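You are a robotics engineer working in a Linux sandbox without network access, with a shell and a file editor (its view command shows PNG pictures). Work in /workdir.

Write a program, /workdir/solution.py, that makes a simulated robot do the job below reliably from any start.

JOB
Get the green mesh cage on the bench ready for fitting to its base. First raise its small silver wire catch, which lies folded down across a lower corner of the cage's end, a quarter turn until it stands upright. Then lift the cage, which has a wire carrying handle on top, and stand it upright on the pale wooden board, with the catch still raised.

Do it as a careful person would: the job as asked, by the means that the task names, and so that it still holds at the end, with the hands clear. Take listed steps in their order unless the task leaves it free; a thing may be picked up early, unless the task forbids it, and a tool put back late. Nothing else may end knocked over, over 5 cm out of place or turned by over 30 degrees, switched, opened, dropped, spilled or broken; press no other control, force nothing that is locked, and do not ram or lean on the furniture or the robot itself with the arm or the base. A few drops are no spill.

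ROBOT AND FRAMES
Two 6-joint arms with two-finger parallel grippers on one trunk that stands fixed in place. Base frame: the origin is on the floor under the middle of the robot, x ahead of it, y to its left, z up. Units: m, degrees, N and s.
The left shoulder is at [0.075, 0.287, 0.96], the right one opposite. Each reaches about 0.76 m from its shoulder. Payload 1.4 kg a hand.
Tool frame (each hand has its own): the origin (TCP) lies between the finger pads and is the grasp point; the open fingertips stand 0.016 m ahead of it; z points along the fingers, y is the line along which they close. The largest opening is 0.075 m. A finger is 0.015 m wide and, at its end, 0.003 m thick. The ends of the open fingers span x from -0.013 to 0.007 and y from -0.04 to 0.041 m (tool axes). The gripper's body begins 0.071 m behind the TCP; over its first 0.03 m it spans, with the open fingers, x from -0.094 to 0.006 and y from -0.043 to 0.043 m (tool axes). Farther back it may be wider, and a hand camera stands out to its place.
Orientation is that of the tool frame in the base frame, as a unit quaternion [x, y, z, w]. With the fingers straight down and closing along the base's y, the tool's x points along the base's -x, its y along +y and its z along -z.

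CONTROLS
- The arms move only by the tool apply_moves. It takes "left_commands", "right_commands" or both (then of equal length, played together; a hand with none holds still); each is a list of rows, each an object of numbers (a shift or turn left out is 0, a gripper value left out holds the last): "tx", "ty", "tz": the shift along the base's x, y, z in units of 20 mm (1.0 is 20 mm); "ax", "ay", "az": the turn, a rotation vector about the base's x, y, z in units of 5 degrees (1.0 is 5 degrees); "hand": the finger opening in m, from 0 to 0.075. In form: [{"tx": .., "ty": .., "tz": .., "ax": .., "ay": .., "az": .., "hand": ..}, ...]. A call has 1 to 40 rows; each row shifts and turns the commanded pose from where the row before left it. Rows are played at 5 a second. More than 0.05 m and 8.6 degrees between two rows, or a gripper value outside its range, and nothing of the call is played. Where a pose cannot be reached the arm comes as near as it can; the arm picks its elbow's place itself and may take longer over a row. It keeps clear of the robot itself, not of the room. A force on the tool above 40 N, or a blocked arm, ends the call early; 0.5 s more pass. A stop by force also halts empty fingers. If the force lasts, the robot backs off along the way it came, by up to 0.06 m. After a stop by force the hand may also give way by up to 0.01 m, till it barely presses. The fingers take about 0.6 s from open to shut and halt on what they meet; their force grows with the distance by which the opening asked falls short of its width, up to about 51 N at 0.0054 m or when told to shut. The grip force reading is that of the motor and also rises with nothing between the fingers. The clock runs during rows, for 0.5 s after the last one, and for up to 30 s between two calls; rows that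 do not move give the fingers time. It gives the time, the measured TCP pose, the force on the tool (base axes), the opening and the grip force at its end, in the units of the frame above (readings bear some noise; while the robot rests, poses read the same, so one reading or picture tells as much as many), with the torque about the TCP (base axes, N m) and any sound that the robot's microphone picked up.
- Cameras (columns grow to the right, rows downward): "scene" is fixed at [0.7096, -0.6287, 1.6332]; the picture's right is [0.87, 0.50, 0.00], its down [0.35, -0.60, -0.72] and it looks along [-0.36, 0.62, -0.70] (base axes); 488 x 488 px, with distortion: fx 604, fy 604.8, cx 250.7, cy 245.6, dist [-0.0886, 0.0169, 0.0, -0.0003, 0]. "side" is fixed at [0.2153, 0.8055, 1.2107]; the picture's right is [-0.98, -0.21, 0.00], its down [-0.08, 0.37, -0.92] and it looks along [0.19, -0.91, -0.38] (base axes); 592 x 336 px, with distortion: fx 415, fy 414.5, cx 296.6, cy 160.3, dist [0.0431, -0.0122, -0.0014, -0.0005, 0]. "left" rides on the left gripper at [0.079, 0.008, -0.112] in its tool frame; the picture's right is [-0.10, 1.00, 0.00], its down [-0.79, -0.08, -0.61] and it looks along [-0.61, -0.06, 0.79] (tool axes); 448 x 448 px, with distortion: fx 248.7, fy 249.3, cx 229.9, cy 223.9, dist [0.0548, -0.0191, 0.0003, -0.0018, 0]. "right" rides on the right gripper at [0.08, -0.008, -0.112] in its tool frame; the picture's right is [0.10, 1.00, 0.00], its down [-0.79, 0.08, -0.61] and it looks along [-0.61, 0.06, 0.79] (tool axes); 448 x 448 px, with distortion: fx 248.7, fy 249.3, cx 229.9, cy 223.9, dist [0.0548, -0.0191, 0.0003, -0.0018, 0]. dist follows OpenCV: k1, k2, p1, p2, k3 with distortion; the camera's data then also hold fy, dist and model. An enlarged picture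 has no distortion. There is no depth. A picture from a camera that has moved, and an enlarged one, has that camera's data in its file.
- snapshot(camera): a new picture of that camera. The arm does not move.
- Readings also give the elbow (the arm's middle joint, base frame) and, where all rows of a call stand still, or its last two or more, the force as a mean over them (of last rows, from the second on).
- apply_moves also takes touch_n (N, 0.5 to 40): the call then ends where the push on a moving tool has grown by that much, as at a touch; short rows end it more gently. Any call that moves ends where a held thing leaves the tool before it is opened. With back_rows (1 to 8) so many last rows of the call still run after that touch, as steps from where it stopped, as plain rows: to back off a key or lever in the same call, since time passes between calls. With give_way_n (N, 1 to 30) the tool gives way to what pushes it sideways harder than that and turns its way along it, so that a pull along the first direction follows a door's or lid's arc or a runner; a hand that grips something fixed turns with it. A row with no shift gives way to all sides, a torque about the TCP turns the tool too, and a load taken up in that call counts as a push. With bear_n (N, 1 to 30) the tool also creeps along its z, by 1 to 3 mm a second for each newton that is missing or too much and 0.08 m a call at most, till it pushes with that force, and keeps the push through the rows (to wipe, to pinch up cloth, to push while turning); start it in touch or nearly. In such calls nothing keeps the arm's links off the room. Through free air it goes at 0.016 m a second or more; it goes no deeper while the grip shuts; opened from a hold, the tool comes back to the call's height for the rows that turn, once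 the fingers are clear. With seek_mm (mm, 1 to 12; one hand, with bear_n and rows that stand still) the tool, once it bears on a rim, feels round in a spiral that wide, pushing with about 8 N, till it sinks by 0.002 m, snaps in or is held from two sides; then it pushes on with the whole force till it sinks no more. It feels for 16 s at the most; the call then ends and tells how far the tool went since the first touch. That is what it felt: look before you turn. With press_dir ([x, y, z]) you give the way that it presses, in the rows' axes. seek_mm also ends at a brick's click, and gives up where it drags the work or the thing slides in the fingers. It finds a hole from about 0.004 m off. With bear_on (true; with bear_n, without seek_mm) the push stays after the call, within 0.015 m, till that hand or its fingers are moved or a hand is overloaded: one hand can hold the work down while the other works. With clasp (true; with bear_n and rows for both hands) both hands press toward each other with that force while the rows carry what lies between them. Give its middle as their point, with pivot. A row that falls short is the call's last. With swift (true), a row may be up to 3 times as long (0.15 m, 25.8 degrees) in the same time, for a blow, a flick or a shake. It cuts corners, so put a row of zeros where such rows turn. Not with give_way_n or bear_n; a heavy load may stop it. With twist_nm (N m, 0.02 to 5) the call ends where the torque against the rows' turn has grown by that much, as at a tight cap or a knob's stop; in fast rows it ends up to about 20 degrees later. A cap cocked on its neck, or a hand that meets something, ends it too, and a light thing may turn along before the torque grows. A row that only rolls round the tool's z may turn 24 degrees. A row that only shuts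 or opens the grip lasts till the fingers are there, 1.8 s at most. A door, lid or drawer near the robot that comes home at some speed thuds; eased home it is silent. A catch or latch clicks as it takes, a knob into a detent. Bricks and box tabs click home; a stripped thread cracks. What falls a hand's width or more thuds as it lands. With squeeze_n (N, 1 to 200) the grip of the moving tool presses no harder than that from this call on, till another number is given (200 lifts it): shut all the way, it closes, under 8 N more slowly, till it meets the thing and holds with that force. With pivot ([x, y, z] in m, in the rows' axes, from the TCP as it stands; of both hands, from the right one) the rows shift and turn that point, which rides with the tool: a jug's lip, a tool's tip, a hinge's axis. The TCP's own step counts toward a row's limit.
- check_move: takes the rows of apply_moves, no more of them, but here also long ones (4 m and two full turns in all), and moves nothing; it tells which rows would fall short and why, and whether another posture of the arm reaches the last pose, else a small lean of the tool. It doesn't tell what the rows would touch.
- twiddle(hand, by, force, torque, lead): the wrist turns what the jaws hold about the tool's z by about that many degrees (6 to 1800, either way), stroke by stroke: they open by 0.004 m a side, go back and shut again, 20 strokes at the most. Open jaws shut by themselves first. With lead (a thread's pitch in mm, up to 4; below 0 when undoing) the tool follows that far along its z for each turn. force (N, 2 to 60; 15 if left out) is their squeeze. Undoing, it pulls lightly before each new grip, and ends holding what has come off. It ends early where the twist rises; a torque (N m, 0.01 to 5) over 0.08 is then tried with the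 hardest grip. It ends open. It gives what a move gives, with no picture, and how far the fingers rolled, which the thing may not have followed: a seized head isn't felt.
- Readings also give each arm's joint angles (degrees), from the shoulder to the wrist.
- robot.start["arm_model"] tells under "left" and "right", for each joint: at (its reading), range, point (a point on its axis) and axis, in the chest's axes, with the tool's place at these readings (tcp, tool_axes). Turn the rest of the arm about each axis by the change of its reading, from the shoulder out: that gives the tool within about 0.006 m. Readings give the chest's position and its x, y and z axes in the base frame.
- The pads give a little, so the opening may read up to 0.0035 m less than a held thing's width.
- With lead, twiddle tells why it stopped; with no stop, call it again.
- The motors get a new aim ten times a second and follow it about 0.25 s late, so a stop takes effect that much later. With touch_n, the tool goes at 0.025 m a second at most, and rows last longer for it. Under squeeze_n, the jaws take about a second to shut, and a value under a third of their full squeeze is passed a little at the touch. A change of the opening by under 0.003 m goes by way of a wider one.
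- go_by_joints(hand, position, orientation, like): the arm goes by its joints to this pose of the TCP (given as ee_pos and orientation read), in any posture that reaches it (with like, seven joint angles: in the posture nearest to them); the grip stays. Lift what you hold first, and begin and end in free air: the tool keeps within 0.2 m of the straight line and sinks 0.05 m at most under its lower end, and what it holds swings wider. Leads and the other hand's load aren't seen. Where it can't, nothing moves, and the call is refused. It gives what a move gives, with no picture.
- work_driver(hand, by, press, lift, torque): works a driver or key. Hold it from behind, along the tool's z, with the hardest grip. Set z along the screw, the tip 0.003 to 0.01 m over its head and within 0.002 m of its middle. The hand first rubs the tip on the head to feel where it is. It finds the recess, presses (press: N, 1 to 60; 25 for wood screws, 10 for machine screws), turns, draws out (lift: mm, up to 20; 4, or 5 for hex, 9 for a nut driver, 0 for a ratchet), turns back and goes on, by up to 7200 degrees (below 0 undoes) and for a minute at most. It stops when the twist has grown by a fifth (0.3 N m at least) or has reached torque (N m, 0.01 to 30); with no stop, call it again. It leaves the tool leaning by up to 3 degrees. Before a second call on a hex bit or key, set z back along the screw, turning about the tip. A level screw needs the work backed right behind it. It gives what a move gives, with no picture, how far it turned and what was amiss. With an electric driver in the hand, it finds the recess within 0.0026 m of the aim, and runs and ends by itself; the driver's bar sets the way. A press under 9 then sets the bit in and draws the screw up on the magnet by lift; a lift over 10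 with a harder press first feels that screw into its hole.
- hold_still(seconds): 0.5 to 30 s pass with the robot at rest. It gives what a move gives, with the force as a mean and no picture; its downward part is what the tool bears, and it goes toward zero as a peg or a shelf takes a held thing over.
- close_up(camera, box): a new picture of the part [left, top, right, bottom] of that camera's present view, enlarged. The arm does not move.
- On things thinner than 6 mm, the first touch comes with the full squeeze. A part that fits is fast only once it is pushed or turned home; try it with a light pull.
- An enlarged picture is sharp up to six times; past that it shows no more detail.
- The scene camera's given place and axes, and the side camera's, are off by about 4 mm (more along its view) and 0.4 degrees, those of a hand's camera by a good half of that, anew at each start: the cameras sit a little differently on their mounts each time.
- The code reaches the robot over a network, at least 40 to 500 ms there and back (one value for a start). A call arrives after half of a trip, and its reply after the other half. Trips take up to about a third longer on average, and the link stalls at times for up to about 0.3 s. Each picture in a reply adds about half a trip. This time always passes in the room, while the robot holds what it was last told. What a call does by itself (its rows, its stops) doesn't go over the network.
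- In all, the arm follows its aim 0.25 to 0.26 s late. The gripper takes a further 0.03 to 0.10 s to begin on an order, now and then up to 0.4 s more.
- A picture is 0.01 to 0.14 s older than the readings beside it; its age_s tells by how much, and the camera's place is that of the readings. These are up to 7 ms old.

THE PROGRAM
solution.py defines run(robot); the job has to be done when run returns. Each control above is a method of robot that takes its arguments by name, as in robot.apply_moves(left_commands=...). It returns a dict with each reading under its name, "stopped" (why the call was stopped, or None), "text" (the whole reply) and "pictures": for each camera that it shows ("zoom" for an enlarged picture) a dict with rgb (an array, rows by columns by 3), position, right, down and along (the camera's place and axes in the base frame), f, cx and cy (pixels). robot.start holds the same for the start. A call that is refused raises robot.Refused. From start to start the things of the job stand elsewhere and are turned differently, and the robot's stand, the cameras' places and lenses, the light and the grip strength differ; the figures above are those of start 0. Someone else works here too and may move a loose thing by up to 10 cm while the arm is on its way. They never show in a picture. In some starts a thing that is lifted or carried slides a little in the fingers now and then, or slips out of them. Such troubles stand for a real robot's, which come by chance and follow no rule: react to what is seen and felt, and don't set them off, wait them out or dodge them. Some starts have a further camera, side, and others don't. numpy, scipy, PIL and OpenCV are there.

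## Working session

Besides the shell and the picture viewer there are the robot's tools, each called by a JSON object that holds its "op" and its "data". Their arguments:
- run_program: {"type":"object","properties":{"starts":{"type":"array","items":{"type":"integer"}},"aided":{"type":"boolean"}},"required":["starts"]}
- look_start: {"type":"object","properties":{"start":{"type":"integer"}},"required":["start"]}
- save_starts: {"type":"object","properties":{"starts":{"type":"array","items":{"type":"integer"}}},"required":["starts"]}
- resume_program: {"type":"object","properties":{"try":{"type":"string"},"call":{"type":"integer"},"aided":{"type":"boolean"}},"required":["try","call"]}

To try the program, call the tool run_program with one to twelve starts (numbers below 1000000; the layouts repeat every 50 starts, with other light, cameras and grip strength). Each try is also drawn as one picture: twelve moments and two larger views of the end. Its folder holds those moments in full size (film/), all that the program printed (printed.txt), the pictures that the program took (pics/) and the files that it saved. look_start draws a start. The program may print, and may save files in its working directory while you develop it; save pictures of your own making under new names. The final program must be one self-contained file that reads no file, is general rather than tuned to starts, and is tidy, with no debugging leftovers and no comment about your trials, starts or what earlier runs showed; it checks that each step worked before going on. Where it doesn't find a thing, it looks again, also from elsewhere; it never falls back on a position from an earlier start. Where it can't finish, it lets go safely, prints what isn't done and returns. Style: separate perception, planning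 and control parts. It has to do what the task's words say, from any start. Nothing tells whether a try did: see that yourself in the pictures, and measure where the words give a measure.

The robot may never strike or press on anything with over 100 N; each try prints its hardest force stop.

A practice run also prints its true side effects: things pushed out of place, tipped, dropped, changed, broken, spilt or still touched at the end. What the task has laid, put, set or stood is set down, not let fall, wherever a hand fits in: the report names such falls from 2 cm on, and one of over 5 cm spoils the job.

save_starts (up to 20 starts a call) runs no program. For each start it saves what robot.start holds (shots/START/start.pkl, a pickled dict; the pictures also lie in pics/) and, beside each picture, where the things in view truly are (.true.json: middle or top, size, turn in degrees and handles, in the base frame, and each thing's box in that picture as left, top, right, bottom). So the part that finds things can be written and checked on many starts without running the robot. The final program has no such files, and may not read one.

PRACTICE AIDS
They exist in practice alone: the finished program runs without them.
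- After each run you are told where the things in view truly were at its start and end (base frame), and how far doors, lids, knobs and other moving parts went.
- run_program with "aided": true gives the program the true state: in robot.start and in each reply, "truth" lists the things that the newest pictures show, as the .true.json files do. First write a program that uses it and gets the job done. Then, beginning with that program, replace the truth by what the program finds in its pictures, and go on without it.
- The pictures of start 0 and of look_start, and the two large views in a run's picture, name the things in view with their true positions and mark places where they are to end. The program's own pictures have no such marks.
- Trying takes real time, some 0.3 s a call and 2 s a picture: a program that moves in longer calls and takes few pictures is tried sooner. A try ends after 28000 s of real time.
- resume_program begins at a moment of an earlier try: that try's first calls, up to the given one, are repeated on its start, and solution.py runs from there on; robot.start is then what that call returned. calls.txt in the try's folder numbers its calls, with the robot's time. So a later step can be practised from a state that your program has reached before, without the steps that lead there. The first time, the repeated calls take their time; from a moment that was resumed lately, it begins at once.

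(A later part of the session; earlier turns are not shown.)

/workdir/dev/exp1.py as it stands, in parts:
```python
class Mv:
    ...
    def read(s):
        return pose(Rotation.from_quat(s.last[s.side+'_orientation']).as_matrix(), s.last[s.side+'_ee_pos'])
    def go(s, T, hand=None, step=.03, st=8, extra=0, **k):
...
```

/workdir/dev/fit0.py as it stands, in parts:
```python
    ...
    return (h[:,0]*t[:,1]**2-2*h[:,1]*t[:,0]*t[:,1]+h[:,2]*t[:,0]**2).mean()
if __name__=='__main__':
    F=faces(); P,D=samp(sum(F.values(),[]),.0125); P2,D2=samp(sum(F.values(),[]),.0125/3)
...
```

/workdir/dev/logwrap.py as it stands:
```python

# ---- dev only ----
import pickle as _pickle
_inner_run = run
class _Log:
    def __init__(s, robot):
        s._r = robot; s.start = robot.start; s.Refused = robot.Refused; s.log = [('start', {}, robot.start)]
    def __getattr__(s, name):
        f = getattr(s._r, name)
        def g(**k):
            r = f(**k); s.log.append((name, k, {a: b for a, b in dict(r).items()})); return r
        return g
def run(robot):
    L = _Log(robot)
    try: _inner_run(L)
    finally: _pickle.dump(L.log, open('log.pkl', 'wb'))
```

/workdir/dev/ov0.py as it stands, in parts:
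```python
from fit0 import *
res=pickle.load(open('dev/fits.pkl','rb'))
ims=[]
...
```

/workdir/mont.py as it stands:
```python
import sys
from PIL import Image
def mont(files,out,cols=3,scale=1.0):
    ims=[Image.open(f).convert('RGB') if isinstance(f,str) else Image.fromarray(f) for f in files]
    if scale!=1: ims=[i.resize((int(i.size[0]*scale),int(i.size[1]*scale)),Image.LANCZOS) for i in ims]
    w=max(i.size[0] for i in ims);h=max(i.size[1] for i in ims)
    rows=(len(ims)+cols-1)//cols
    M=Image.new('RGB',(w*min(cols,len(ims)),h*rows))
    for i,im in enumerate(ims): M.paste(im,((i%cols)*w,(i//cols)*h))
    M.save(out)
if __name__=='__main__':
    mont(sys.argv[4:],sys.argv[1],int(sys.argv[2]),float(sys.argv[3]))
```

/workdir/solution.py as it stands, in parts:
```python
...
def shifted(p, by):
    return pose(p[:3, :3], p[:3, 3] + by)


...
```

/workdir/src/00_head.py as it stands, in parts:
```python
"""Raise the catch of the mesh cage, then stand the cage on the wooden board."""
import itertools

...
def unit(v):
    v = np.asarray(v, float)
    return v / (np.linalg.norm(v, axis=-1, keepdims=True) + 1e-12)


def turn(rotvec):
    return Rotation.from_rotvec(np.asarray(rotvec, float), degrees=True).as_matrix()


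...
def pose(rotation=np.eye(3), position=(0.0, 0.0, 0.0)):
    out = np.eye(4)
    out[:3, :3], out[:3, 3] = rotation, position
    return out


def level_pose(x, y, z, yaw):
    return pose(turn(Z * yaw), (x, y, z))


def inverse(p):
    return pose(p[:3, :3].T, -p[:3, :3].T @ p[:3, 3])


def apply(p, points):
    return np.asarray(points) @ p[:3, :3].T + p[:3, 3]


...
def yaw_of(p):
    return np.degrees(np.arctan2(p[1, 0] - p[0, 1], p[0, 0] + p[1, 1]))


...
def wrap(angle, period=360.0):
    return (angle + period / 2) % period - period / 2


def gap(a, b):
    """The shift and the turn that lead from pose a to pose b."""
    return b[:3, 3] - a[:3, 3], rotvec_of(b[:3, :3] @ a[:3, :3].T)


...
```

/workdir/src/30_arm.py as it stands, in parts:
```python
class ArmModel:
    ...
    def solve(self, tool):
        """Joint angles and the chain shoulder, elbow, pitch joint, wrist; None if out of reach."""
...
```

View /workdir/pics/a.png

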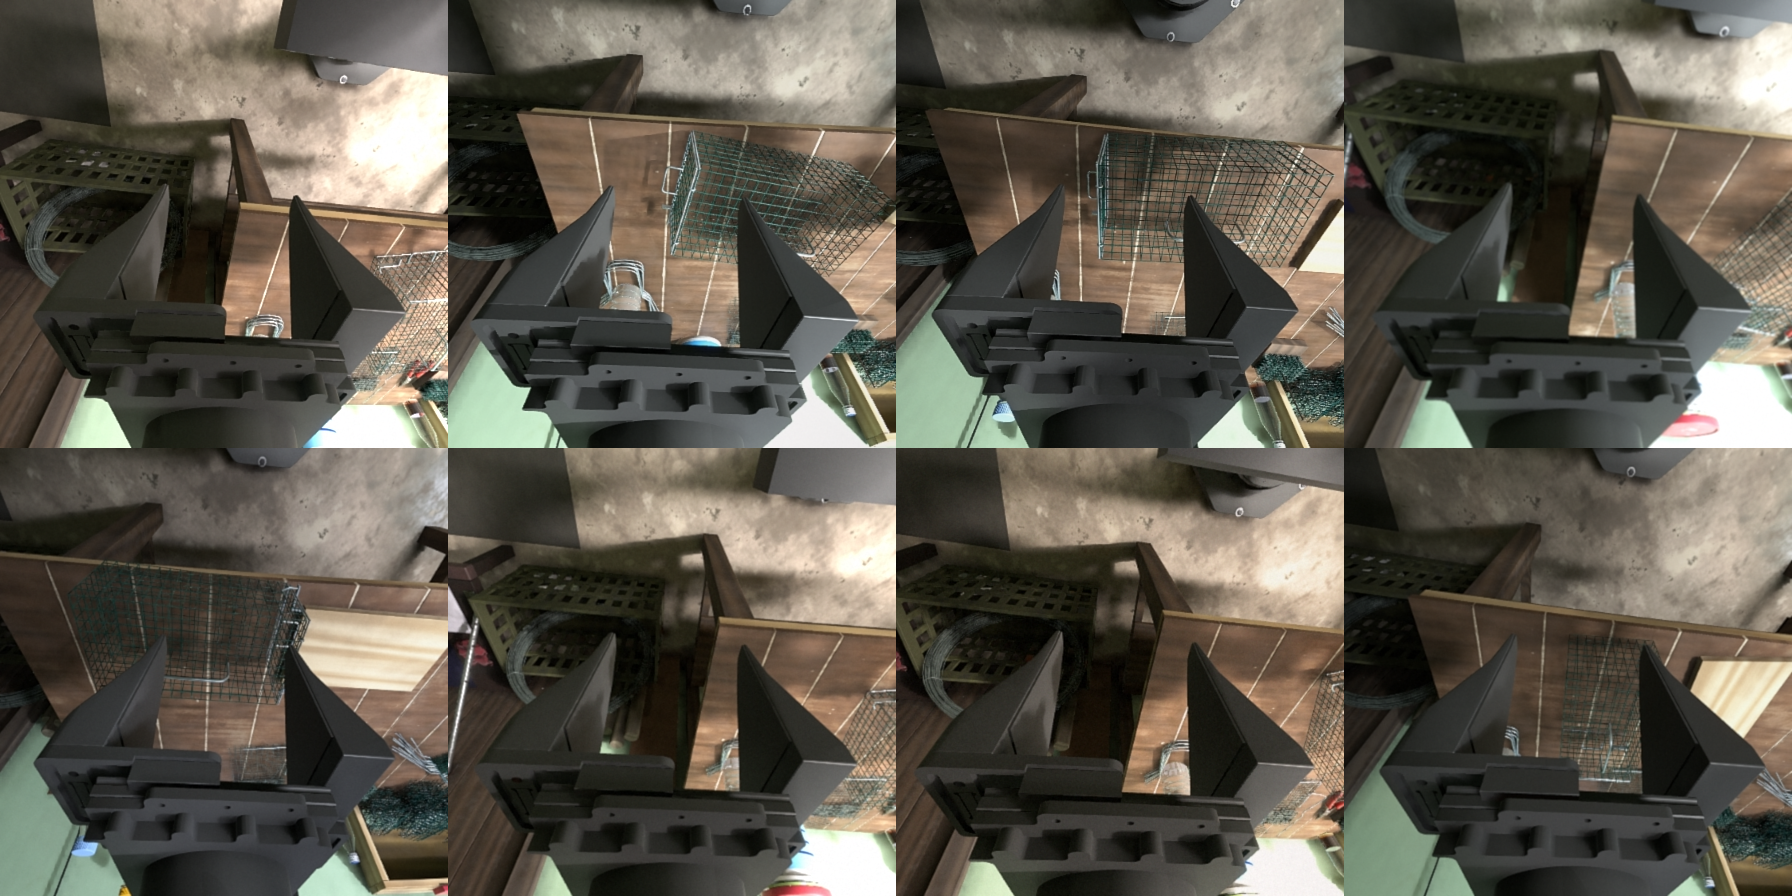

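```bash
cd /workdir && cat > src/10_things.py <<'EOF'

# ======================================================================================
# The things. Cage frame: origin in the middle of its floor, y from the flap to the back, z up.
# Board frame: origin in the middle of its top, y along its length.
# ======================================================================================

BENCH_Z = 0.8
WORK_AREA = ((0.15, 0.85), (-0.55, 0.60))
BOARD_HALF = np.array([0.07, 0.12])
BOARD_THICKNESS = 0.015

PITCH = 0.0125
CAGE_HALF = np.array([5 * PITCH, 9 * PITCH])
CAGE_FLOOR, CAGE_ROOF = 0.0007, 0.1007
FLAP_Y = -0.1155
HANDLE = np.array([0.0, 0.0, 0.135])
CATCH_PIVOT = np.array([0.066, -0.1215, 0.030])
CATCH_LENGTH = 0.029
CATCH_HALF_WIDTH = 0.004
TAB_LENGTH = 0.0115


class Wires:
    """Points along straight wires, each with its wire's direction."""

    def __init__(self, segments, spacing):
        points, directions = [], []
        for a, b in np.array(segments, float):
            count = max(1, round(np.linalg.norm(b - a) / spacing))
            points.append(a + (np.arange(count)[:, None] + 0.5) / count * (b - a))
            directions.append(np.tile(unit(b - a), (count, 1)))
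        self.points, self.directions = np.vstack(points), np.vstack(directions)


def mesh_segments(axis):
    """The green wires that run along one axis of the cage."""
    (w, l), low, high = CAGE_HALF, CAGE_FLOOR, CAGE_ROOF
    xs, ys, zs = np.linspace(-w, w, 11), np.linspace(-l, l, 19)[1:], np.linspace(low, high, 9)[1:-1]
    product = itertools.product
    if axis == 0:
        return [((-w, y, z), (w, y, z))
                for y, z in [*product(ys, (low, high)), *product((FLAP_Y, l), zs)]]
    if axis == 1:
        return [((x, -l, z), (x, l, z))
                for x, z in [*product(xs, (low, high)), *product((-w, w), zs)]]
    return [((x, y, low), (x, y, high))
            for x, y in [*product((-w, w), ys), *product(xs[1:-1], (FLAP_Y, l))]]


def chain(*corners):
    return list(zip(corners[:-1], corners[1:]))


def silver_segments():
    """The flap's frame, its pull and the carrying handle."""
    w, y, top = CAGE_HALF[0], FLAP_Y, HANDLE[2]
    return (chain((-w, y, 0.003), (w, y, 0.003), (w, y, 0.101), (-w, y, 0.101), (-w, y, 0.003))
            + chain((-0.02, y, 0.025), (-0.02, -0.136, 0.025), (0.02, -0.136, 0.025), (0.02, y, 0.025))
            + chain((0, -0.04, 0.102), (0, -0.04, 0.127), (0, -0.032, top),
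                    (0, 0.032, top), (0, 0.04, 0.127), (0, 0.04, 0.102)))


MESH_BY_AXIS = [Wires(mesh_segments(axis), 1.7 * PITCH) for axis in range(3)]
MESH = Wires(sum((mesh_segments(axis) for axis in range(3)), []), PITCH / 2)
SPARSE_MESH = Wires(sum((mesh_segments(axis) for axis in range(3)), []), PITCH)
SILVER = Wires(silver_segments(), 0.004)

EOF
cat > src/20_perception.py <<'EOF'

# ======================================================================================
# Perception
# ======================================================================================

BINS = 16


def ridge_maps(image, across, along):
    """For each of BINS line directions, how much each pixel looks like a bright line (-1 to 1)."""
    reach = int(np.ceil(2.5 * along))
    u, v = np.meshgrid(*2 * [np.arange(-reach, reach + 1.0)])
    maps = []
    for angle in np.arange(BINS) * np.pi / BINS:
        a = (u * np.cos(angle) + v * np.sin(angle)) / along
        b = (v * np.cos(angle) - u * np.sin(angle)) / across
        bell = np.exp(-0.5 * (a * a + b * b))
        kernel = (1 - b * b) * bell
        kernel = (kernel - bell * kernel.sum() / bell.sum()) / bell.sum()
        maps.append(cv2.filter2D(image, -1, kernel.astype(np.float32)))
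    maps = np.array(maps)
    level = np.sqrt(cv2.GaussianBlur((maps * maps).mean(0), (0, 0), 3 * along))
    maps /= np.abs(maps) + level + 0.015
    maps[:, [0, -1]] = 0
    maps[:, :, [0, -1]] = 0
    return maps


class View:
    """One picture with its camera."""

    def __init__(self, picture):
        self.rgb = np.asarray(picture["rgb"])
        self.height, self.width = self.rgb.shape[:2]
        axes = np.column_stack([picture[key] for key in ("right", "down", "along")])
        self.camera = pose(Rotation.from_matrix(axes).as_matrix(), picture["position"])
        self.focal = np.array([picture["f"], picture.get("fy", picture["f"])], float)
        self.centre = np.array([picture["cx"], picture["cy"]], float)
        self.distortion = np.array(picture.get("dist", np.zeros(5)), float)
        self.log = np.log(self.rgb.astype(np.float32) + 12)

    @functools.cached_property
    def green(self):
        return ridge_maps(GW * self.log[..., 1] - (1 + GW) * self.log[..., 0], GS, 2.5)

    @functools.cached_property
    def silver(self):
        return ridge_maps(1.5 * self.log[..., 2] - 0.5 * self.log[..., 0], 1.8, 3.5)

    def pixels(self, local):
        """The pixels of points given in the camera's frame."""
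        depth = np.maximum(local[..., 2], 0.01)
        x, y = np.clip(local[..., 0] / depth, -1.5, 1.5), np.clip(local[..., 1] / depth, -1.5, 1.5)
        if self.distortion.any():
            k1, k2, p1, p2, k3 = self.distortion
            r2 = np.minimum(x * x + y * y, 2.0)
            radial = 1 + r2 * (k1 + r2 * (k2 + r2 * k3))
            x, y = (x * radial + 2 * p1 * x * y + p2 * (r2 + 2 * x * x),
                    y * radial + 2 * p2 * x * y + p1 * (r2 + 2 * y * y))
        return np.stack([x, y], -1) * self.focal + self.centre

    def project(self, points):
        return self.pixels(apply(inverse(self.camera), points))

    def rays(self, pixels):
        """Unit rays through the pixels, in base axes."""
        matrix = np.array([[self.focal[0], 0, self.centre[0]], [0, self.focal[1], self.centre[1]], Z])
        flat = cv2.undistortPoints(np.asarray(pixels, float).reshape(-1, 1, 2), matrix, self.distortion)
        return unit(np.column_stack([flat[:, 0], np.ones(len(flat))])) @ self.camera[:3, :3].T

    def inside(self, pixels, border=2):
        return ((pixels >= border) & (pixels < [self.width - border, self.height - border])).all(-1)

    def trace(self, wires, thing):
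        """The wires' points in the camera's frame, their pixels, normals and direction bins."""
        relative = inverse(self.camera) @ thing
        local = apply(relative, wires.points)
        pixels = self.pixels(local)
        along = unit(self.pixels(local + 1e-3 * wires.directions @ relative[:3, :3].T) - pixels)
        bins = np.rint(np.arctan2(along[:, 1], along[:, 0]) * BINS / np.pi).astype(int) % BINS
        return local, pixels, np.column_stack([-along[:, 1], along[:, 0]]), bins

    def sample(self, maps, bins, pixels):
        """Interpolated map values; pixels has the shape (rows, len(bins), 2)."""
        u = np.clip(pixels[..., 0], 0, self.width - 1)
        v = np.clip(pixels[..., 1], 0, self.height - 1) + bins * self.height
        return cv2.remap(maps.reshape(-1, self.width), u.astype(np.float32), v.astype(np.float32),
                         cv2.INTER_LINEAR)

    def match(self, maps, wires, thing, shifts=np.zeros((1, 3))):
        """The mean line response along the wires for each shift of the thing in its own axes."""
        local, _, _, bins = self.trace(wires, thing)
        moves = (shifts @ (self.camera[:3, :3].T @ thing[:3, :3]).T).astype(np.float32)
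        local = local.astype(np.float32)
        return np.concatenate([
            self.sample(maps, bins, self.pixels(local + moves[i:i + 64, None])).mean(1)
            for i in range(0, len(moves), 64)])

    def pixel_jacobian(self, local, pixels, normals, about):
        """Pixel motion along the normals per unit turn about a point and per unit shift."""
        slope = np.column_stack([((self.pixels(local + 1e-5 * axis) - pixels) * normals).sum(1)
                                 for axis in np.eye(3)]) / 1e-5
        return np.column_stack([np.cross(local - about, slope), slope])

    def nudged(self, thing, step, about):
        """The thing after a small turn (radians) about a point and a shift, in camera axes."""
        rotation = Rotation.from_rotvec(step[:3]).as_matrix()
        move = pose(rotation, about - rotation @ about + step[3:])
        return self.camera @ move @ inverse(self.camera) @ thing


def cage_score(view, cage, shifts=np.zeros((1, 3))):
    return (view.match(view.green, SPARSE_MESH, cage, shifts)
            + SW * view.match(view.silver, SILVER, cage, shifts))


def polish_cage(view, cage, rounds, wires=MESH):
    """Climb to the pose at which the model's wires lie on the picture's lines."""
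    for _ in range(rounds):
        local, pixels, normals, bins = view.trace(wires, cage)
        seen = view.inside(pixels)
        if seen.sum() < 100:
            break
        local, pixels, normals, bins = local[seen], pixels[seen], normals[seen], bins[seen]
        before, on, after = view.sample(view.green, bins,
                                        pixels + np.array([-0.7, 0, 0.7])[:, None, None] * normals)
        about = local.mean(0)
        jacobian = view.pixel_jacobian(local, pixels, normals, about)
        sharpness = max((2 * on - before - after).mean() / 0.49, 0.06)
        step = np.linalg.solve(jacobian.T @ jacobian, jacobian.T @ (after - before) / 1.4) / sharpness
        size = np.sqrt(np.mean((jacobian @ step) ** 2))
        cage = view.nudged(cage, step * min(1.0, 0.7 / max(size, 1e-9)), about)
        if size < 0.01:
            break
    return cage


def settle_cells(view, cage, reach=3):
    """The mesh repeats itself: try whole-cell shifts and the half turn, and keep the best."""
    cells = np.arange(-reach, reach + 1)
    shifts = PITCH * np.array([s for s in itertools.product(cells, cells, cells)
                               if np.count_nonzero(s) < 2 or np.abs(s).max() < 2])
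    for _ in range(4):
        options = [cage, cage @ pose(turn(Z * 180))]
        scores = np.array([cage_score(view, option, shifts) for option in options])
        way, best = np.unravel_index(scores.argmax(), scores.shape)
        if way == 0 and not shifts[best].any():
            break
        cage = polish_cage(view, options[way] @ pose(position=shifts[best]), 8, SPARSE_MESH)
    return cage


def cage_outline(view, cage, margin=0.0):
    (w, l), top = CAGE_HALF + margin, CAGE_ROOF + margin
    return view.project(apply(cage, list(itertools.product((-w, w), (-l, l), (-margin, top)))))


def align_axes(view, cage, doubt):
    """Turn the cage about the camera until its axes agree with the directions of the seen wires."""
    region = np.zeros((view.height, view.width), np.uint8)
    cv2.fillConvexPoly(region, cv2.convexHull(cage_outline(view, cage, 0.01).astype(np.int32)), 1)
    rows, columns = np.nonzero((view.green.max(0) > 0.4) & (region > 0))
    if len(rows) < 200:
        return cage
    keep = np.linspace(0, len(rows) - 1, min(len(rows), 6000)).astype(int)
    rows, columns = rows[keep], columns[keep]
    response = view.green[:, rows, columns]
    best = response.argmax(0)
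    before, on, after = (response[(best + i) % BINS, np.arange(len(best))] for i in (-1, 0, 1))
    angle = (best + 0.5 * (after - before) / (2 * on - before - after + 1e-9)) * np.pi / BINS
    pixels = np.column_stack([columns, rows])
    rays = view.rays(pixels)
    planes = unit(np.cross(rays, view.rays(pixels + np.column_stack([np.cos(angle), np.sin(angle)]))))

    def misfit(rotvec):
        axes = turn(rotvec) @ cage[:3, :3]
        slant = np.abs(planes @ axes) / np.sqrt(np.maximum(1 - (rays @ axes) ** 2, 0.05))
        return np.degrees(slant.min(1))

    grid = list(itertools.product(np.linspace(-doubt, doubt, 5), repeat=3))
    first = min(grid, key=lambda rotvec: np.minimum(misfit(rotvec), 5).mean())
    rotation = turn(least_squares(misfit, first, loss="arctan", f_scale=3.0, max_nfev=20).x)
    eye = view.camera[:3, 3]
    return pose(rotation, eye - rotation @ eye) @ cage


def shift_candidates(view, cage, doubt, count):
    """The best places of the cage within doubt of the given one, its turn being known."""
    step = np.clip(1.3 * np.linalg.norm(cage[:3, 3] - view.camera[:3, 3]) / view.focal[0], 8e-4, 2e-3)
    ticks = np.arange(-doubt, doubt + step / 2, step)
    total = 0
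    for axis, wires in enumerate(MESH_BY_AXIS):
        grid = np.meshgrid(*[[0.0] if i == axis else ticks for i in range(3)], indexing="ij")
        scores = view.match(view.green, wires, cage, np.stack(grid, -1).reshape(-1, 3))
        total = total + len(wires.points) * scores.reshape(grid[0].shape)
    peaks = np.argwhere(total == ndimage.maximum_filter(total, 5))
    peaks = peaks[np.argsort(-total[tuple(peaks.T)])[:count]]
    return [cage @ pose(position=ticks[peak]) for peak in peaks]


def best_cage(view, candidates):
    polished = [polish_cage(view, cage, 10, SPARSE_MESH) for cage in candidates]
    polished.sort(key=lambda cage: -cage_score(view, cage)[0])
    settled = [settle_cells(view, cage) for cage in polished[:2]]
    return polish_cage(view, max(settled, key=lambda cage: cage_score(view, cage)[0]), 12)


def cage_evidence(view, cage):
    """The mean responses of the green and of the silver wires that fall inside the picture."""
    values = []
    for maps, wires in ((view.green, SPARSE_MESH), (view.silver, SILVER)):
        share = view.inside(view.trace(wires, cage)[1]).mean()
        values.append(view.match(maps, wires, cage)[0] / max(share, 0.3))
    return values


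def fit_cage(view, guess, doubt, turn_doubt):
    """The cage's pose in this view, given a guess that may be off by doubt and turn_doubt."""
    if turn_doubt > 1:
        guess = align_axes(view, guess, turn_doubt)
    return best_cage(view, shift_candidates(view, guess, doubt, 8))


def plan_view(view, image, height, cell):
    """The image as seen from above on the level plane at that height, over the work area."""
    xs, ys = (np.arange(low, high, cell) for low, high in WORK_AREA)
    x, y = np.meshgrid(xs, ys)
    pixels = view.project(np.dstack([x, y, np.full_like(x, height)])).astype(np.float32)
    return cv2.remap(image, pixels[..., 0], pixels[..., 1], cv2.INTER_LINEAR), xs, ys


def spot_cage(view, floor, count=6):
    """Likely level poses of a cage standing anywhere at that height, by the grid of its roof."""
    cell = 0.002
    lines = np.maximum(view.green, 0).max(0)
    lines -= cv2.GaussianBlur(lines, (0, 0), 5)
    planes = [plan_view(view, lines, floor + z, cell) for z in (CAGE_ROOF, CAGE_FLOOR)]
    _, xs, ys = planes[0]
    u, v = np.meshgrid(*2 * [np.arange(-66, 67) * cell])
    yaws = np.arange(0, 180, 1.5)
    best, best_yaw = np.full(planes[0][0].shape, -np.inf), np.zeros(planes[0][0].shape)
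    both = planes[0][0] + 0.5 * planes[1][0]
    for yaw in yaws:
        c, s = np.cos(np.radians(yaw)), np.sin(np.radians(yaw))
        a, b = u * c + v * s, v * c - u * s
        grid = np.cos(2 * np.pi * a / PITCH) + np.cos(2 * np.pi * b / PITCH)
        grid *= (np.abs(a) < CAGE_HALF[0] + PITCH / 2) & (np.abs(b) < CAGE_HALF[1] + PITCH / 2)
        score = cv2.filter2D(both, -1, grid.astype(np.float32), borderType=cv2.BORDER_CONSTANT)
        best_yaw[score > best] = yaw
        best = np.maximum(best, score)
    peaks = np.argwhere(best == ndimage.maximum_filter(best, 5))
    peaks = peaks[np.argsort(-best[tuple(peaks.T)])[:150]]
    cages = [level_pose(xs[column], ys[row], floor, best_yaw[row, column] + quarter)
             for row, column in peaks for quarter in (0, 90)]
    return sorted(cages, key=lambda cage: -view.match(view.green, SPARSE_MESH, cage)[0])[:count]

GW, GS, SW = 1.0, 1.0, 0.15
EOF
sed -i 's/^import itertools/import functools\nimport itertools/' src/00_head.py
cat > dev/common.py <<'EOF'
import sys, glob, json, pickle, time
sys.path.insert(0,'/workdir')
from mont import mont
for _f in sorted(glob.glob('/workdir/src/*.py')): exec(compile(open(_f).read(),_f,'exec'),globals())
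np.set_printoptions(suppress=True,linewidth=200,precision=3)
def truth(st):
    T={}
    for f in glob.glob(f'/workdir/shots/{st}/pics/*.true.json'):
        for t in json.load(open(f))['things']: T[t['name']]=t
    return T
def truecage(T):
    if isinstance(T,list): T={t['name']:t for t in T}
    h=T['mesh cage']['handles'][0]
    return level_pose(h[0],h[1],h[2]-.135,T['mesh cage']['yaw'])
def shot(st): return pickle.load(open(f'/workdir/shots/{st}/start.pkl','rb'))
def runlog(n): return pickle.load(open(glob.glob(f'/workdir/runs/{n}/log.pkl')[0],'rb'))
def draw(view,segs,T,im=None,col=(255,0,255),s=1):
    if im is None: im=cv2.resize(view.rgb,None,fx=s,fy=s,interpolation=cv2.INTER_CUBIC)
    for a,b in segs:
        uv=(view.project(apply(T,np.linspace(a,b,8)))+.5)*s-.5
        cv2.polylines(im,[np.rint(uv*16).astype(np.int32)],False,col,1,cv2.LINE_AA,4)
    return im
def toolpose(r,side): return pose(Rotation.from_quat(r[side+'_orientation']).as_matrix(), r[side+'_ee_pos'])
EOF
cat > dev/t_spot.py <<'EOF'
from common import *
for st in range(20):
    s=shot(st); C=truecage(truth(st)); t=time.time()
    v=View(s['pictures']['scene']); c=spot_cage(v,BENCH_Z); t1=time.time()
    b=best_cage(v,c); d,a=gap(C,b)
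    print(st,'spot',np.round(gap(C,c[0])[0][:2]*1e3),round(wrap(yaw_of(c[0])-yaw_of(C),180),1),'fit(cam)',np.round(d@v.camera[:3,:3]*1e3,1),np.round(a,1),np.round(cage_evidence(v,b),2),round(t1-t,1),round(time.time()-t1,1))
EOF
python3 dev/t_spot.py
```

```text
0 spot [-6.  7.] 0.5 fit(cam) [ -4.4 -10.5 -17.9] [ 0.4 -0.3  0.2] [0.44 0.16] 2.5 0.5
1 spot [  2. -15.] 0.0 fit(cam) [ -0.3   1.4 -10.2] [0.  0.  0.2] [0.3  0.28] 2.3 0.4
2 spot [-5. 34.] 0.0 fit(cam) [ -3.3  -4.2 -15.6] [ 0.3  0.6 -0.6] [0.32 0.21] 2.6 0.5
3 spot [ 9. -3.] 1.0 fit(cam) [  5.4   3.3 -24.7] [-0.  -0.3  0.2] [0.36 0.21] 2.6 0.4
4 spot [  0. -15.] 0.0 fit(cam) [ -4.   -6.7 -16.1] [ 0.  -0.1  0.3] [0.31 0.67] 3.0 0.4
5 spot [7. 1.] 0.0 fit(cam) [ -7.6  -1.6 -15.5] [-0.   0.1  0. ] [0.35 0.04] 2.4 0.4
6 spot [-11.   7.] -0.5 fit(cam) [  3.4  -7.2 -18.2] [ 0.5 -0.6 -0.6] [0.36 0.06] 2.2 0.4
7 spot [32. -6.] 0.0 fit(cam) [-6.8 -4.1 -6.8] [-0.2 -0.2 -0. ] [0.35 0.52] 2.3 0.4
8 spot [-33.  44.] 89.0 fit(cam) [  0.5   1.7 -27. ] [  0.1   0.8 179.7] [0.35 0.14] 3.7 0.5
9 spot [-47. -14.] 0.5 fit(cam) [ -0.5  -3.6 -18.5] [ 0.3 -0.4 -0. ] [0.43 0.17] 2.9 0.5
10 spot [-3. -2.] 1.0 fit(cam) [  0.5  -3.1 -19.8] [ 0.  -0.2  0.5] [0.32 0.48] 2.5 0.4
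11 spot [23. 16.] -0.5 fit(cam) [12.  -7.7 -7.3] [  0.3  -0.7 179.5] [0.43 0.06] 2.4 0.5
12 spot [-4. -1.] 0.0 fit(cam) [ -5.9  -3.2 -17.3] [ 0.1  0.1 -0. ] [0.39 0.3 ] 2.4 0.6
13 spot [8. 4.] 0.0 fit(cam) [ -3.7   4.7 -17.8] [ 0.1 -0.4 -0.4] [0.3  0.57] 2.4 0.5
14 spot [-4. -1.] -0.5 fit(cam) [ -5.1  -2.9 -17.8] [0.2 0.3 0.5] [ 0.37 -0.12] 3.1 0.4
15 spot [-8. -5.] -0.5 fit(cam) [ -7.2   1.2 -14. ] [ 0.2 -1.1 -0.2] [0.36 0.28] 2.8 0.8
16 spot [3. 6.] 0.5 fit(cam) [ -1.4   5.4 -14. ] [ 0.2 -0.1 -0. ] [0.31 0.68] 2.2 0.4
17 spot [20.  1.] -1.0 fit(cam) [ -8.2  -3.2 -13.8] [-0.4  0.5 -0.1] [0.4  0.11] 2.5 0.5
18 spot [  1. -21.] -0.5 fit(cam) [  5.9 -11.9 -15. ] [-0.7  0.2  0. ] [0.3  0.52] 2.5 0.4
19 spot [47. -8.] -0.5 fit(cam) [-7.5  0.5 -9.3] [0.4 0.7 0.2] [0.31 0.28] 2.2 0.7
```

```bash
cd /workdir && cat > dev/t_hand.py <<'EOF'
from common import *
L=runlog('004_start0'); C=truecage(L[0][2]['truth'])
for n,k,r in L:
    if n=='snapshot' and k['camera']=='right':
        v=View(r['pictures']['right']); t=time.time()
        g=align_axes(v,C,6); t1=time.time()
        b=fit_cage(v,g,.03,0)
        tip=apply(toolpose(last,'right'),[0,0,.016])
        print('align err',np.round(gap(b,g)[1],1),np.round(gap(b,g)[0]*1e3),'rot',np.round(gap(C,b)[1],2),'tip true-read',np.round((apply(C@inverse(b),tip)-tip)*1e3,1),np.round(cage_evidence(v,b),2),round(t1-t,1),round(time.time()-t1,1))
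    elif n=='apply_moves': last=r
print(L[-1][2].keys(), L[-1][2]['text'])
EOF
python3 dev/t_hand.py
```

```text
align err [ 0.3 -0.6 -1.1] [24. -5. -1.] rot [ 3.67 -2.46 -1.54] tip true-read [ 10.8  -4.8 -15.3] [0.39 0.32] 0.4 0.4
align err [ 0.1 -0.3 -1.3] [22. -4. -2.] rot [ 3.71 -2.65 -1.82] tip true-read [  8.8  -2.8 -13.7] [0.37 0.21] 0.3 0.5
align err [-0.3 -0.1 -1.4] [21. -4. -3.] rot [ 3.75 -2.74 -1.8 ] tip true-read [  8.4  -2.8 -12.7] [0.31 0.07] 0.3 0.5
align err [-0.4  0.2 -0.6] [18. -2. -3.] rot [ 3.74 -2.89 -1.84] tip true-read [  7.8  -3.1 -11.7] [0.33 0.04] 0.3 0.5
align err [-0.  -0.1 -1.4] [21. -4. -1.] rot [ 3.72 -2.86 -1.77] tip true-read [  8.   -3.5 -12. ] [0.33 0.05] 0.3 0.5
align err [-0.2  0.1 -0.8] [18. -3. -3.] rot [ 3.7  -2.9  -1.81] tip true-read [  7.5  -3.5 -12.2] [0.33 0.05] 0.3 0.5
align err [-0.4  0.1 -0.9] [19. -4. -4.] rot [ 3.72 -2.86 -1.75] tip true-read [  7.9  -3.7 -12.5] [0.32 0.04] 0.3 0.6
align err [-0.3  0.1 -1.2] [20. -4. -3.] rot [ 3.74 -2.85 -1.74] tip true-read [  8.2  -3.8 -12.6] [0.31 0.07] 0.3 0.7
align err [-0.1 -0.1 -1.3] [21. -4. -2.] rot [ 3.72 -2.83 -1.82] tip true-read [  7.9  -3.2 -12.3] [0.31 0.09] 0.4 0.7
align err [-0.2 -0.  -1.2] [20. -3. -3.] rot [ 3.73 -2.81 -1.81] tip true-read [  8.1  -3.  -12.3] [0.31 0.08] 0.2 0.5
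align err [-0.5  0.3 -0.8] [18. -3. -4.] rot [ 3.81 -2.84 -1.8 ] tip true-read [  8.1  -3.2 -12.1] [0.31 0.06] 0.3 0.5
align err [-0.3  0.2 -1.3] [20. -4. -3.] rot [ 3.68 -2.85 -1.83] tip true-read [  8.2  -3.2 -11.9] [0.32 0.04] 0.3 0.5
align err [-0.5  0.3 -1.1] [19. -4. -4.] rot [ 3.76 -2.91 -1.83] tip true-read [  7.6  -2.9 -11.9] [ 0.31 -0.02] 0.3 0.5
align err [-0.3  0.3 -0.9] [18. -3. -4.] rot [ 3.62 -2.94 -1.8 ] tip true-read [  7.7  -2.8 -12. ] [0.32 0.02] 0.3 0.5
align err [-0.4  0.1 -1.1] [19. -4. -4.] rot [ 3.61 -2.94 -1.81] tip true-read [  7.5  -2.9 -12.1] [0.34 0.01] 0.3 0.5
align err [-0.6  0.2 -0.7] [18. -3. -4.] rot [ 3.57 -2.91 -1.64] tip true-read [  8.   -4.  -11.8] [0.33 0.02] 0.3 0.5
align err [-0.4  0.2 -0.6] [17. -3. -4.] rot [ 3.57 -2.9  -1.6 ] tip true-read [  8.   -4.6 -11.8] [0.34 0.01] 0.3 0.5
align err [-0.5  0.3 -1.2] [20. -6. -4.] rot [ 3.63 -2.89 -1.69] tip true-read [  8.4  -5.2 -11.5] [0.32 0.02] 0.3 0.5
align err [-0.5  0.4 -0.2] [16. -3. -4.] rot [ 3.73 -2.9  -1.63] tip true-read [  8.5  -5.  -11.7] [ 0.31 -0.  ] 0.3 0.6
align err [-0.6  0.5 -0.7] [18. -5. -5.] rot [ 3.77 -2.91 -1.64] tip true-read [  8.6  -5.2 -11.9] [ 0.33 -0.02] 0.3 0.5
align err [-0.4  0.1 -1. ] [20. -5. -3.] rot [ 3.78 -2.9  -1.64] tip true-read [  8.6  -5.3 -12. ] [ 0.33 -0.02] 0.2 0.4
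align err [-0.6  0.3 -0.8] [18. -5. -4.] rot [ 3.78 -2.9  -1.68] tip true-read [  8.5  -4.9 -11.7] [ 0.33 -0.02] 0.2 0.5
align err [-0.5  0.2 -1. ] [19. -4. -3.] rot [ 3.77 -2.87 -1.87] tip true-read [  7.6  -3.2 -11.4] [0.33 0.  ] 0.2 0.5
align err [-0.4  0.2 -0.9] [19. -3. -3.] rot [ 3.79 -2.9  -1.83] tip true-read [  7.8  -3.  -11.7] [0.33 0.02] 0.3 0.6
dict_keys(['stopped', 'text', 'taken', 'truth', 'pictures']) taken
```

```bash
cd /workdir && sed -i 's/^PITCH = .*/PITCH = 0.0127/; s/^CAGE_FLOOR, CAGE_ROOF = .*/CAGE_FLOOR, CAGE_ROOF = 0.0006, 0.1022/; s/^FLAP_Y = .*/FLAP_Y = -0.1173/' src/10_things.py && cat > dev/t_model.py <<'EOF'
from common import *
fits=[]
for run in ('003_start4','003_start7','003_start10','003_start16','002_start4','002_start1'):
    st=int(run.split('start')[1]); C=truecage(truth(st))
    z=pickle.load(open(f'runs/{run}/zooms.pkl','rb'))
    pics=[p for _,p in z[1]] if run[2]=='3' else [z[1],z[0],z[4],z[3]]
    for k,p in enumerate(pics):
        v=View(p)
        if k%2==0: b=fit_cage(v,C,.02,0)
        d,a=gap(C,b); print(len(fits),run,k,np.round(d@v.camera[:3,:3]*1e3,1),np.round(a,1),np.round(cage_evidence(v,b),2))
        fits.append((p,b))
L=runlog('004_start0'); C=truecage(L[0][2]['truth'])
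for n,k,r in L[:20]:
    if n=='snapshot' and k['camera']=='right':
        p=r['pictures']['right']; fits.append((p,fit_cage(View(p),C,.03,6)))
pickle.dump(fits,open('dev/fits.pkl','wb'))
EOF
python3 dev/t_model.py
cat > dev/t_model2.py <<'EOF'
from common import *
fits=pickle.load(open('dev/fits.pkl','rb'))
def rect(i,o,u,v,ur,vr,s=5):
    p,C=fits[i]; V=View(p)
    U,W=np.meshgrid(np.arange(ur[0],ur[1],1/s),np.arange(vr[1],vr[0],-1/s))
    P=(np.array(o)+U[...,None]*np.array(u)+W[...,None]*np.array(v))*1e-3
    uv=V.project(apply(C,P)).astype(np.float32)
    im=cv2.remap(V.rgb,uv[...,0],uv[...,1],cv2.INTER_CUBIC)
    for a in range(int(np.ceil(ur[0]/10))*10,ur[1],10):
        for b in range(int(np.ceil(vr[0]/10))*10,vr[1],10):
            cv2.drawMarker(im,(int((a-ur[0])*s),int((vr[1]-b)*s)),(255,255,0),cv2.MARKER_CROSS,5)
        cv2.putText(im,str(a),(int((a-ur[0])*s)-12,12),0,.4,(255,255,0))
    for b in range(int(np.ceil(vr[0]/10))*10,vr[1],10): cv2.putText(im,str(b),(0,int((vr[1]-b)*s)+4),0,.4,(255,255,0))
    return im
if __name__=='__main__':
    ims=[rect(15,(0,-123.5,0),X,Z,(10,85),(-5,55),8),rect(17,(0,-123.5,0),X,Z,(10,85),(-5,55),8),rect(19,(0,0,34),X,Y,(10,85),(-150,-90),8),
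     rect(3,(0,-117.3,0),X,Z,(-75,75),(-8,112),4),rect(4,(0,0,0),Y,Z,(-50,50),(80,160),6),rect(5,(0,0,25),X,Y,(-40,80),(-160,-64),5)]
    mont(ims,'pics/a.png',3)
EOF
python3 dev/t_model2.py
```

```text
0 003_start4 0 [-5.9 -6.4 -2.6] [-0.1 -0.2  0.3] [0.45 0.59]
1 003_start4 1 [-5.9 -6.4 -2.6] [-0.1 -0.2  0.3] [0.43 0.39]
2 003_start4 2 [ 6.7 -0.5  4.2] [-0.   0.1 -0.1] [0.38 0.4 ]
3 003_start4 3 [ 6.7 -0.5  4.2] [-0.   0.1 -0.1] [0.44 0.38]
4 003_start7 0 [-7.8 -2.8  6.2] [-0.2 -0.1 -0.1] [0.51 0.59]
5 003_start7 1 [-7.8 -2.8  6.2] [-0.2 -0.1 -0.1] [0.45 0.57]
6 003_start10 0 [-0.5 -1.  -6. ] [ 0.1 -0.2  0.4] [0.47 0.33]
7 003_start10 1 [-0.5 -1.  -6. ] [ 0.1 -0.2  0.4] [0.57 0.26]
8 003_start10 2 [-2.  -0.1 -5.6] [ 0.1 -0.2  0.3] [0.38 0.01]
9 003_start10 3 [-2.  -0.1 -5.6] [ 0.1 -0.2  0.3] [ 0.35 -0.17]
10 003_start16 0 [-3.1  5.8  2.2] [ 0.2 -0.1 -0. ] [0.53 0.54]
11 003_start16 1 [-3.1  5.8  2.2] [ 0.2 -0.1 -0. ] [0.55 0.42]
12 003_start16 2 [-3.7  0.2  0. ] [ 0.  -0.3 -0. ] [0.31 0.31]
13 003_start16 3 [-3.7  0.2  0. ] [ 0.  -0.3 -0. ] [0.34 0.22]
14 002_start4 0 [-5.8 -6.3 -2.9] [-0.1 -0.2  0.3] [0.44 0.62]
15 002_start4 1 [-5.8 -6.3 -2.9] [-0.1 -0.2  0.3] [ 0.09 -0.  ]
16 002_start4 2 [ 6.6 -0.5  4.6] [-0.1  0.  -0.1] [0.33 0.47]
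17 002_start4 3 [ 6.6 -0.5  4.6] [-0.1  0.  -0.1] [0.45 0.56]
18 002_start1 0 [-1.2  5.1  2.9] [ 0.  -0.2  0.2] [0.43 0.26]
19 002_start1 1 [-1.2  5.1  2.9] [ 0.  -0.2  0.2] [0.01 0.1 ]
20 002_start1 2 [ 1.6 -2.4 -0.7] [ 0.1 -0.1 -0. ] [ 0.4  -0.27]
21 002_start1 3 [ 1.6 -2.4 -0.7] [ 0.1 -0.1 -0. ] [ 0.29 -0.25]
```

View /workdir/pics/a.png

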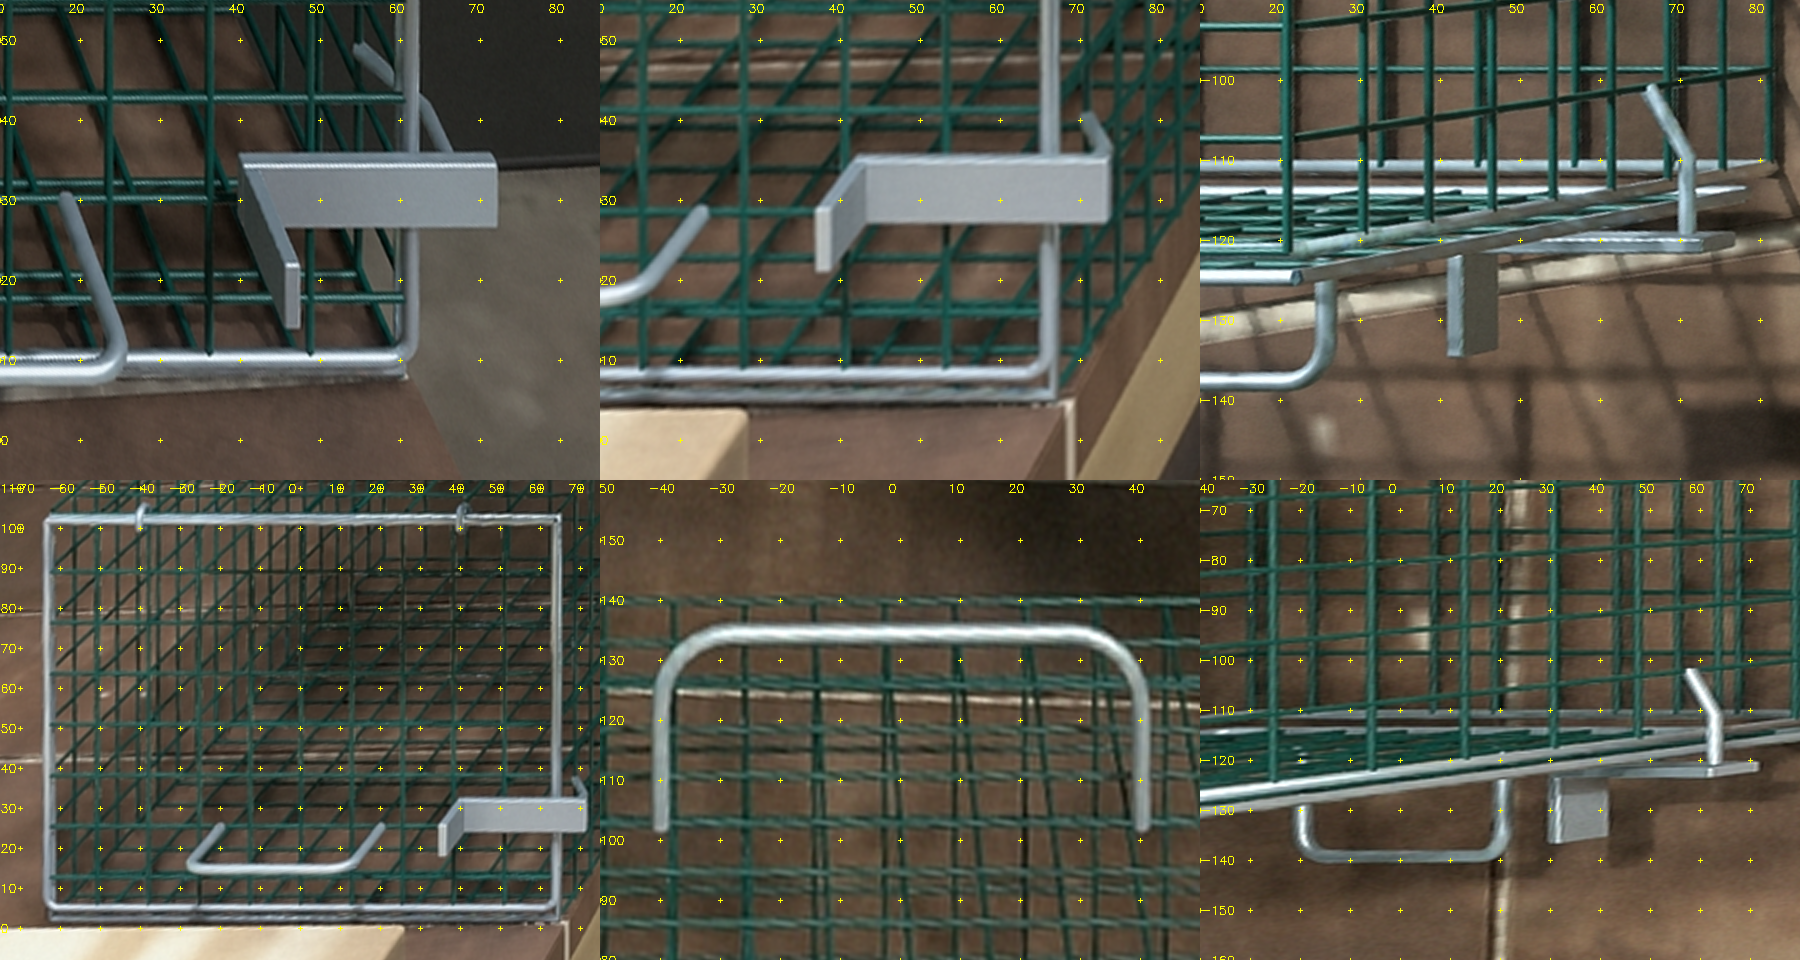

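```bash
cd /workdir
cat > dev/run1.py <<'EOF'
def run(robot):
    m=Mv(robot,'left')
    eye=robot.start['pictures']['scene']['position']; V=View(robot.start['pictures']['scene'])
    P=np.array([.54,.14,.96]); d=unit(P-eye)
    z=unit(np.cross(Z,d)); z=unit(z+0.3*np.cross(z,d)*np.sign(-np.cross(z,d)[2]))
    for k,(x,hand) in enumerate([(d,0.),(np.cross(d,z)*np.sign(-np.cross(d,z)[2]),0.),(d,.04)]):
        T=pose(np.column_stack([x,np.cross(z,x),z]),P)
        print(m.m.solve(T)[0])
        if k==0: m.go(shifted(T,[0,0,.06]),hand=hand)
        m.go(T,hand=hand,extra=4)
        for c,h in ((P-z*.005,.035),(P-z*.08,.13)):
            (u,v)=V.project(c); h=h*V.focal[0]/np.linalg.norm(c-eye)
            robot.close_up(camera='scene',box=[max(0,int(u-h)),max(0,int(v-h)),min(488,int(u+h)),min(488,int(v+h))])
EOF
cat src/*.py dev/exp1.py dev/run1.py dev/logwrap.py > solution.py
```

```text
(no output)
```

{"op": "run_program", "data": {"starts": [7], "aided": true}}

```text
start 7: the program ran to its end; ended at 15 s after 10 calls; force stops 0; side effects: none; picture: runs/005_start7/film.png
truly, at the start (base frame, m): green cage catch middle [0.633, -0.038, 0.83], turned to -0.0 degrees (shut 0.0, open 90.0); mesh cage middle [0.514, -0.092, 0.869], turned 93.0 degrees; cage base board middle [0.522, 0.125, 0.807], turned 7.0 degrees; green cage flap middle [0.63, -0.091, 0.852], turned to -0.0 degrees (shut 0.0, open 230.0)
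truly, at the end (base frame, m): green cage catch middle [0.633, -0.038, 0.83], turned to -0.0 degrees (shut 0.0, open 90.0); mesh cage middle [0.514, -0.092, 0.869], turned 93.0 degrees; cage base board middle [0.522, 0.125, 0.807], turned 7.0 degrees; green cage flap middle [0.63, -0.091, 0.852], turned to -0.0 degrees (shut 0.0, open 230.0); bent wire middle [0.821, 0.045, 0.805], turned -83.0 degrees; long-nose pliers handle middle [0.843, 0.207, 0.807], turned to 0.0 degrees (shut 0.0, open 30.0); long-nose pliers middle [0.864, 0.184, 0.807], turned 2.0 degrees; long mesh panel middle [0.857, 0.038, 0.802], turned -84.0 degrees; long mesh panel middle [0.864, 0.032, 0.804], turned -81.0 degrees; spike stand middle [0.876, 0.283, 0.867], turned -90.0 degrees; mesh square middle [0.891, 0.283, 0.848], turned -90.0 degrees; mesh square middle [0.892, 0.283, 0.846], turned -90.0 degrees; mesh square middle [0.892, 0.283, 0.844], turned -90.0 degrees; mesh square middle [0.892, 0.283, 0.842], turned -90.0 degrees; wire frame middle [0.942, 0.112, 0.801], turned -102.0 degrees; finished mesh flap middle [0.744, 0.443, 0.812], turned 136.0 degrees
truly, parts that move: green cage catch turns from 0 (shut) to 90 (open) degrees: -0 at the start, -0 to -0 on the way, -0 at the end; green cage flap turns from 0 (shut) to 230 (open) degrees: -0 at the start, -0 to -0 on the way, -0 at the end; long-nose pliers handle turns from 0 (shut) to 30 (open) degrees: 0 at the start, 0 to 0 on the way, 0 at the end
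[ 27.16176092  17.45157322 127.34175619 -37.99458178 129.73069114
  60.37669674]
t 3.3 err [-0.6 -3.6  5.3] [-0.  -0.3 -0.6] F [-3.9, 2.0, 1.5] None []
t 5.4 err [-1.2 -3.5  5.6] [-0.1 -0.4 -0.4] F [0.4, -1.4, 1.9] None []
[ 33.71336915  24.46212822 114.92679026 -30.73767892 135.97273043
 -26.90377777]
t 9.8 err [-2.1  1.4  1.9] [-0.5 -0.2  0. ] F [-1.9, 2.0, -0.9] None []
[ 27.16176092  17.45157322 127.34175619 -37.99458178 129.73069114
  60.37669674]
t 14.3 err [ 0.2 -2.4 -4.6] [ 0.6  0.6 -0.1] F [2.3, -2.1, -0.9] None []
```

```bash
cd /workdir && cat > dev/t_f.py <<'EOF'
from common import *
import t_model2 as M
L=runlog('005_start7'); M.fits=[]
for n,k,r in L:
    if n=='apply_moves': last=r
    if n=='close_up': M.fits.append((r['pictures']['zoom'],toolpose(last,'left')))
g=lambda im:(255*(im/255.)**.6).astype(np.uint8)
mont([g(i) for i in [M.rect(0,(0,0,0),Y,Z,(-35,35),(-35,35),8),M.rect(2,(0,0,0),X,Z,(-35,35),(-35,35),8),M.rect(4,(0,0,0),Y,Z,(-35,35),(-35,35),8),
 M.rect(1,(0,0,0),Y,Z,(-110,110),(-190,30),2.5),M.rect(3,(0,0,0),X,Z,(-110,110),(-190,30),2.5),M.rect(5,(0,0,0),Y,Z,(-110,110),(-190,30),2.5)]],'pics/a.png',3)
EOF
python3 dev/t_f.py
```

```text
(no output)
```

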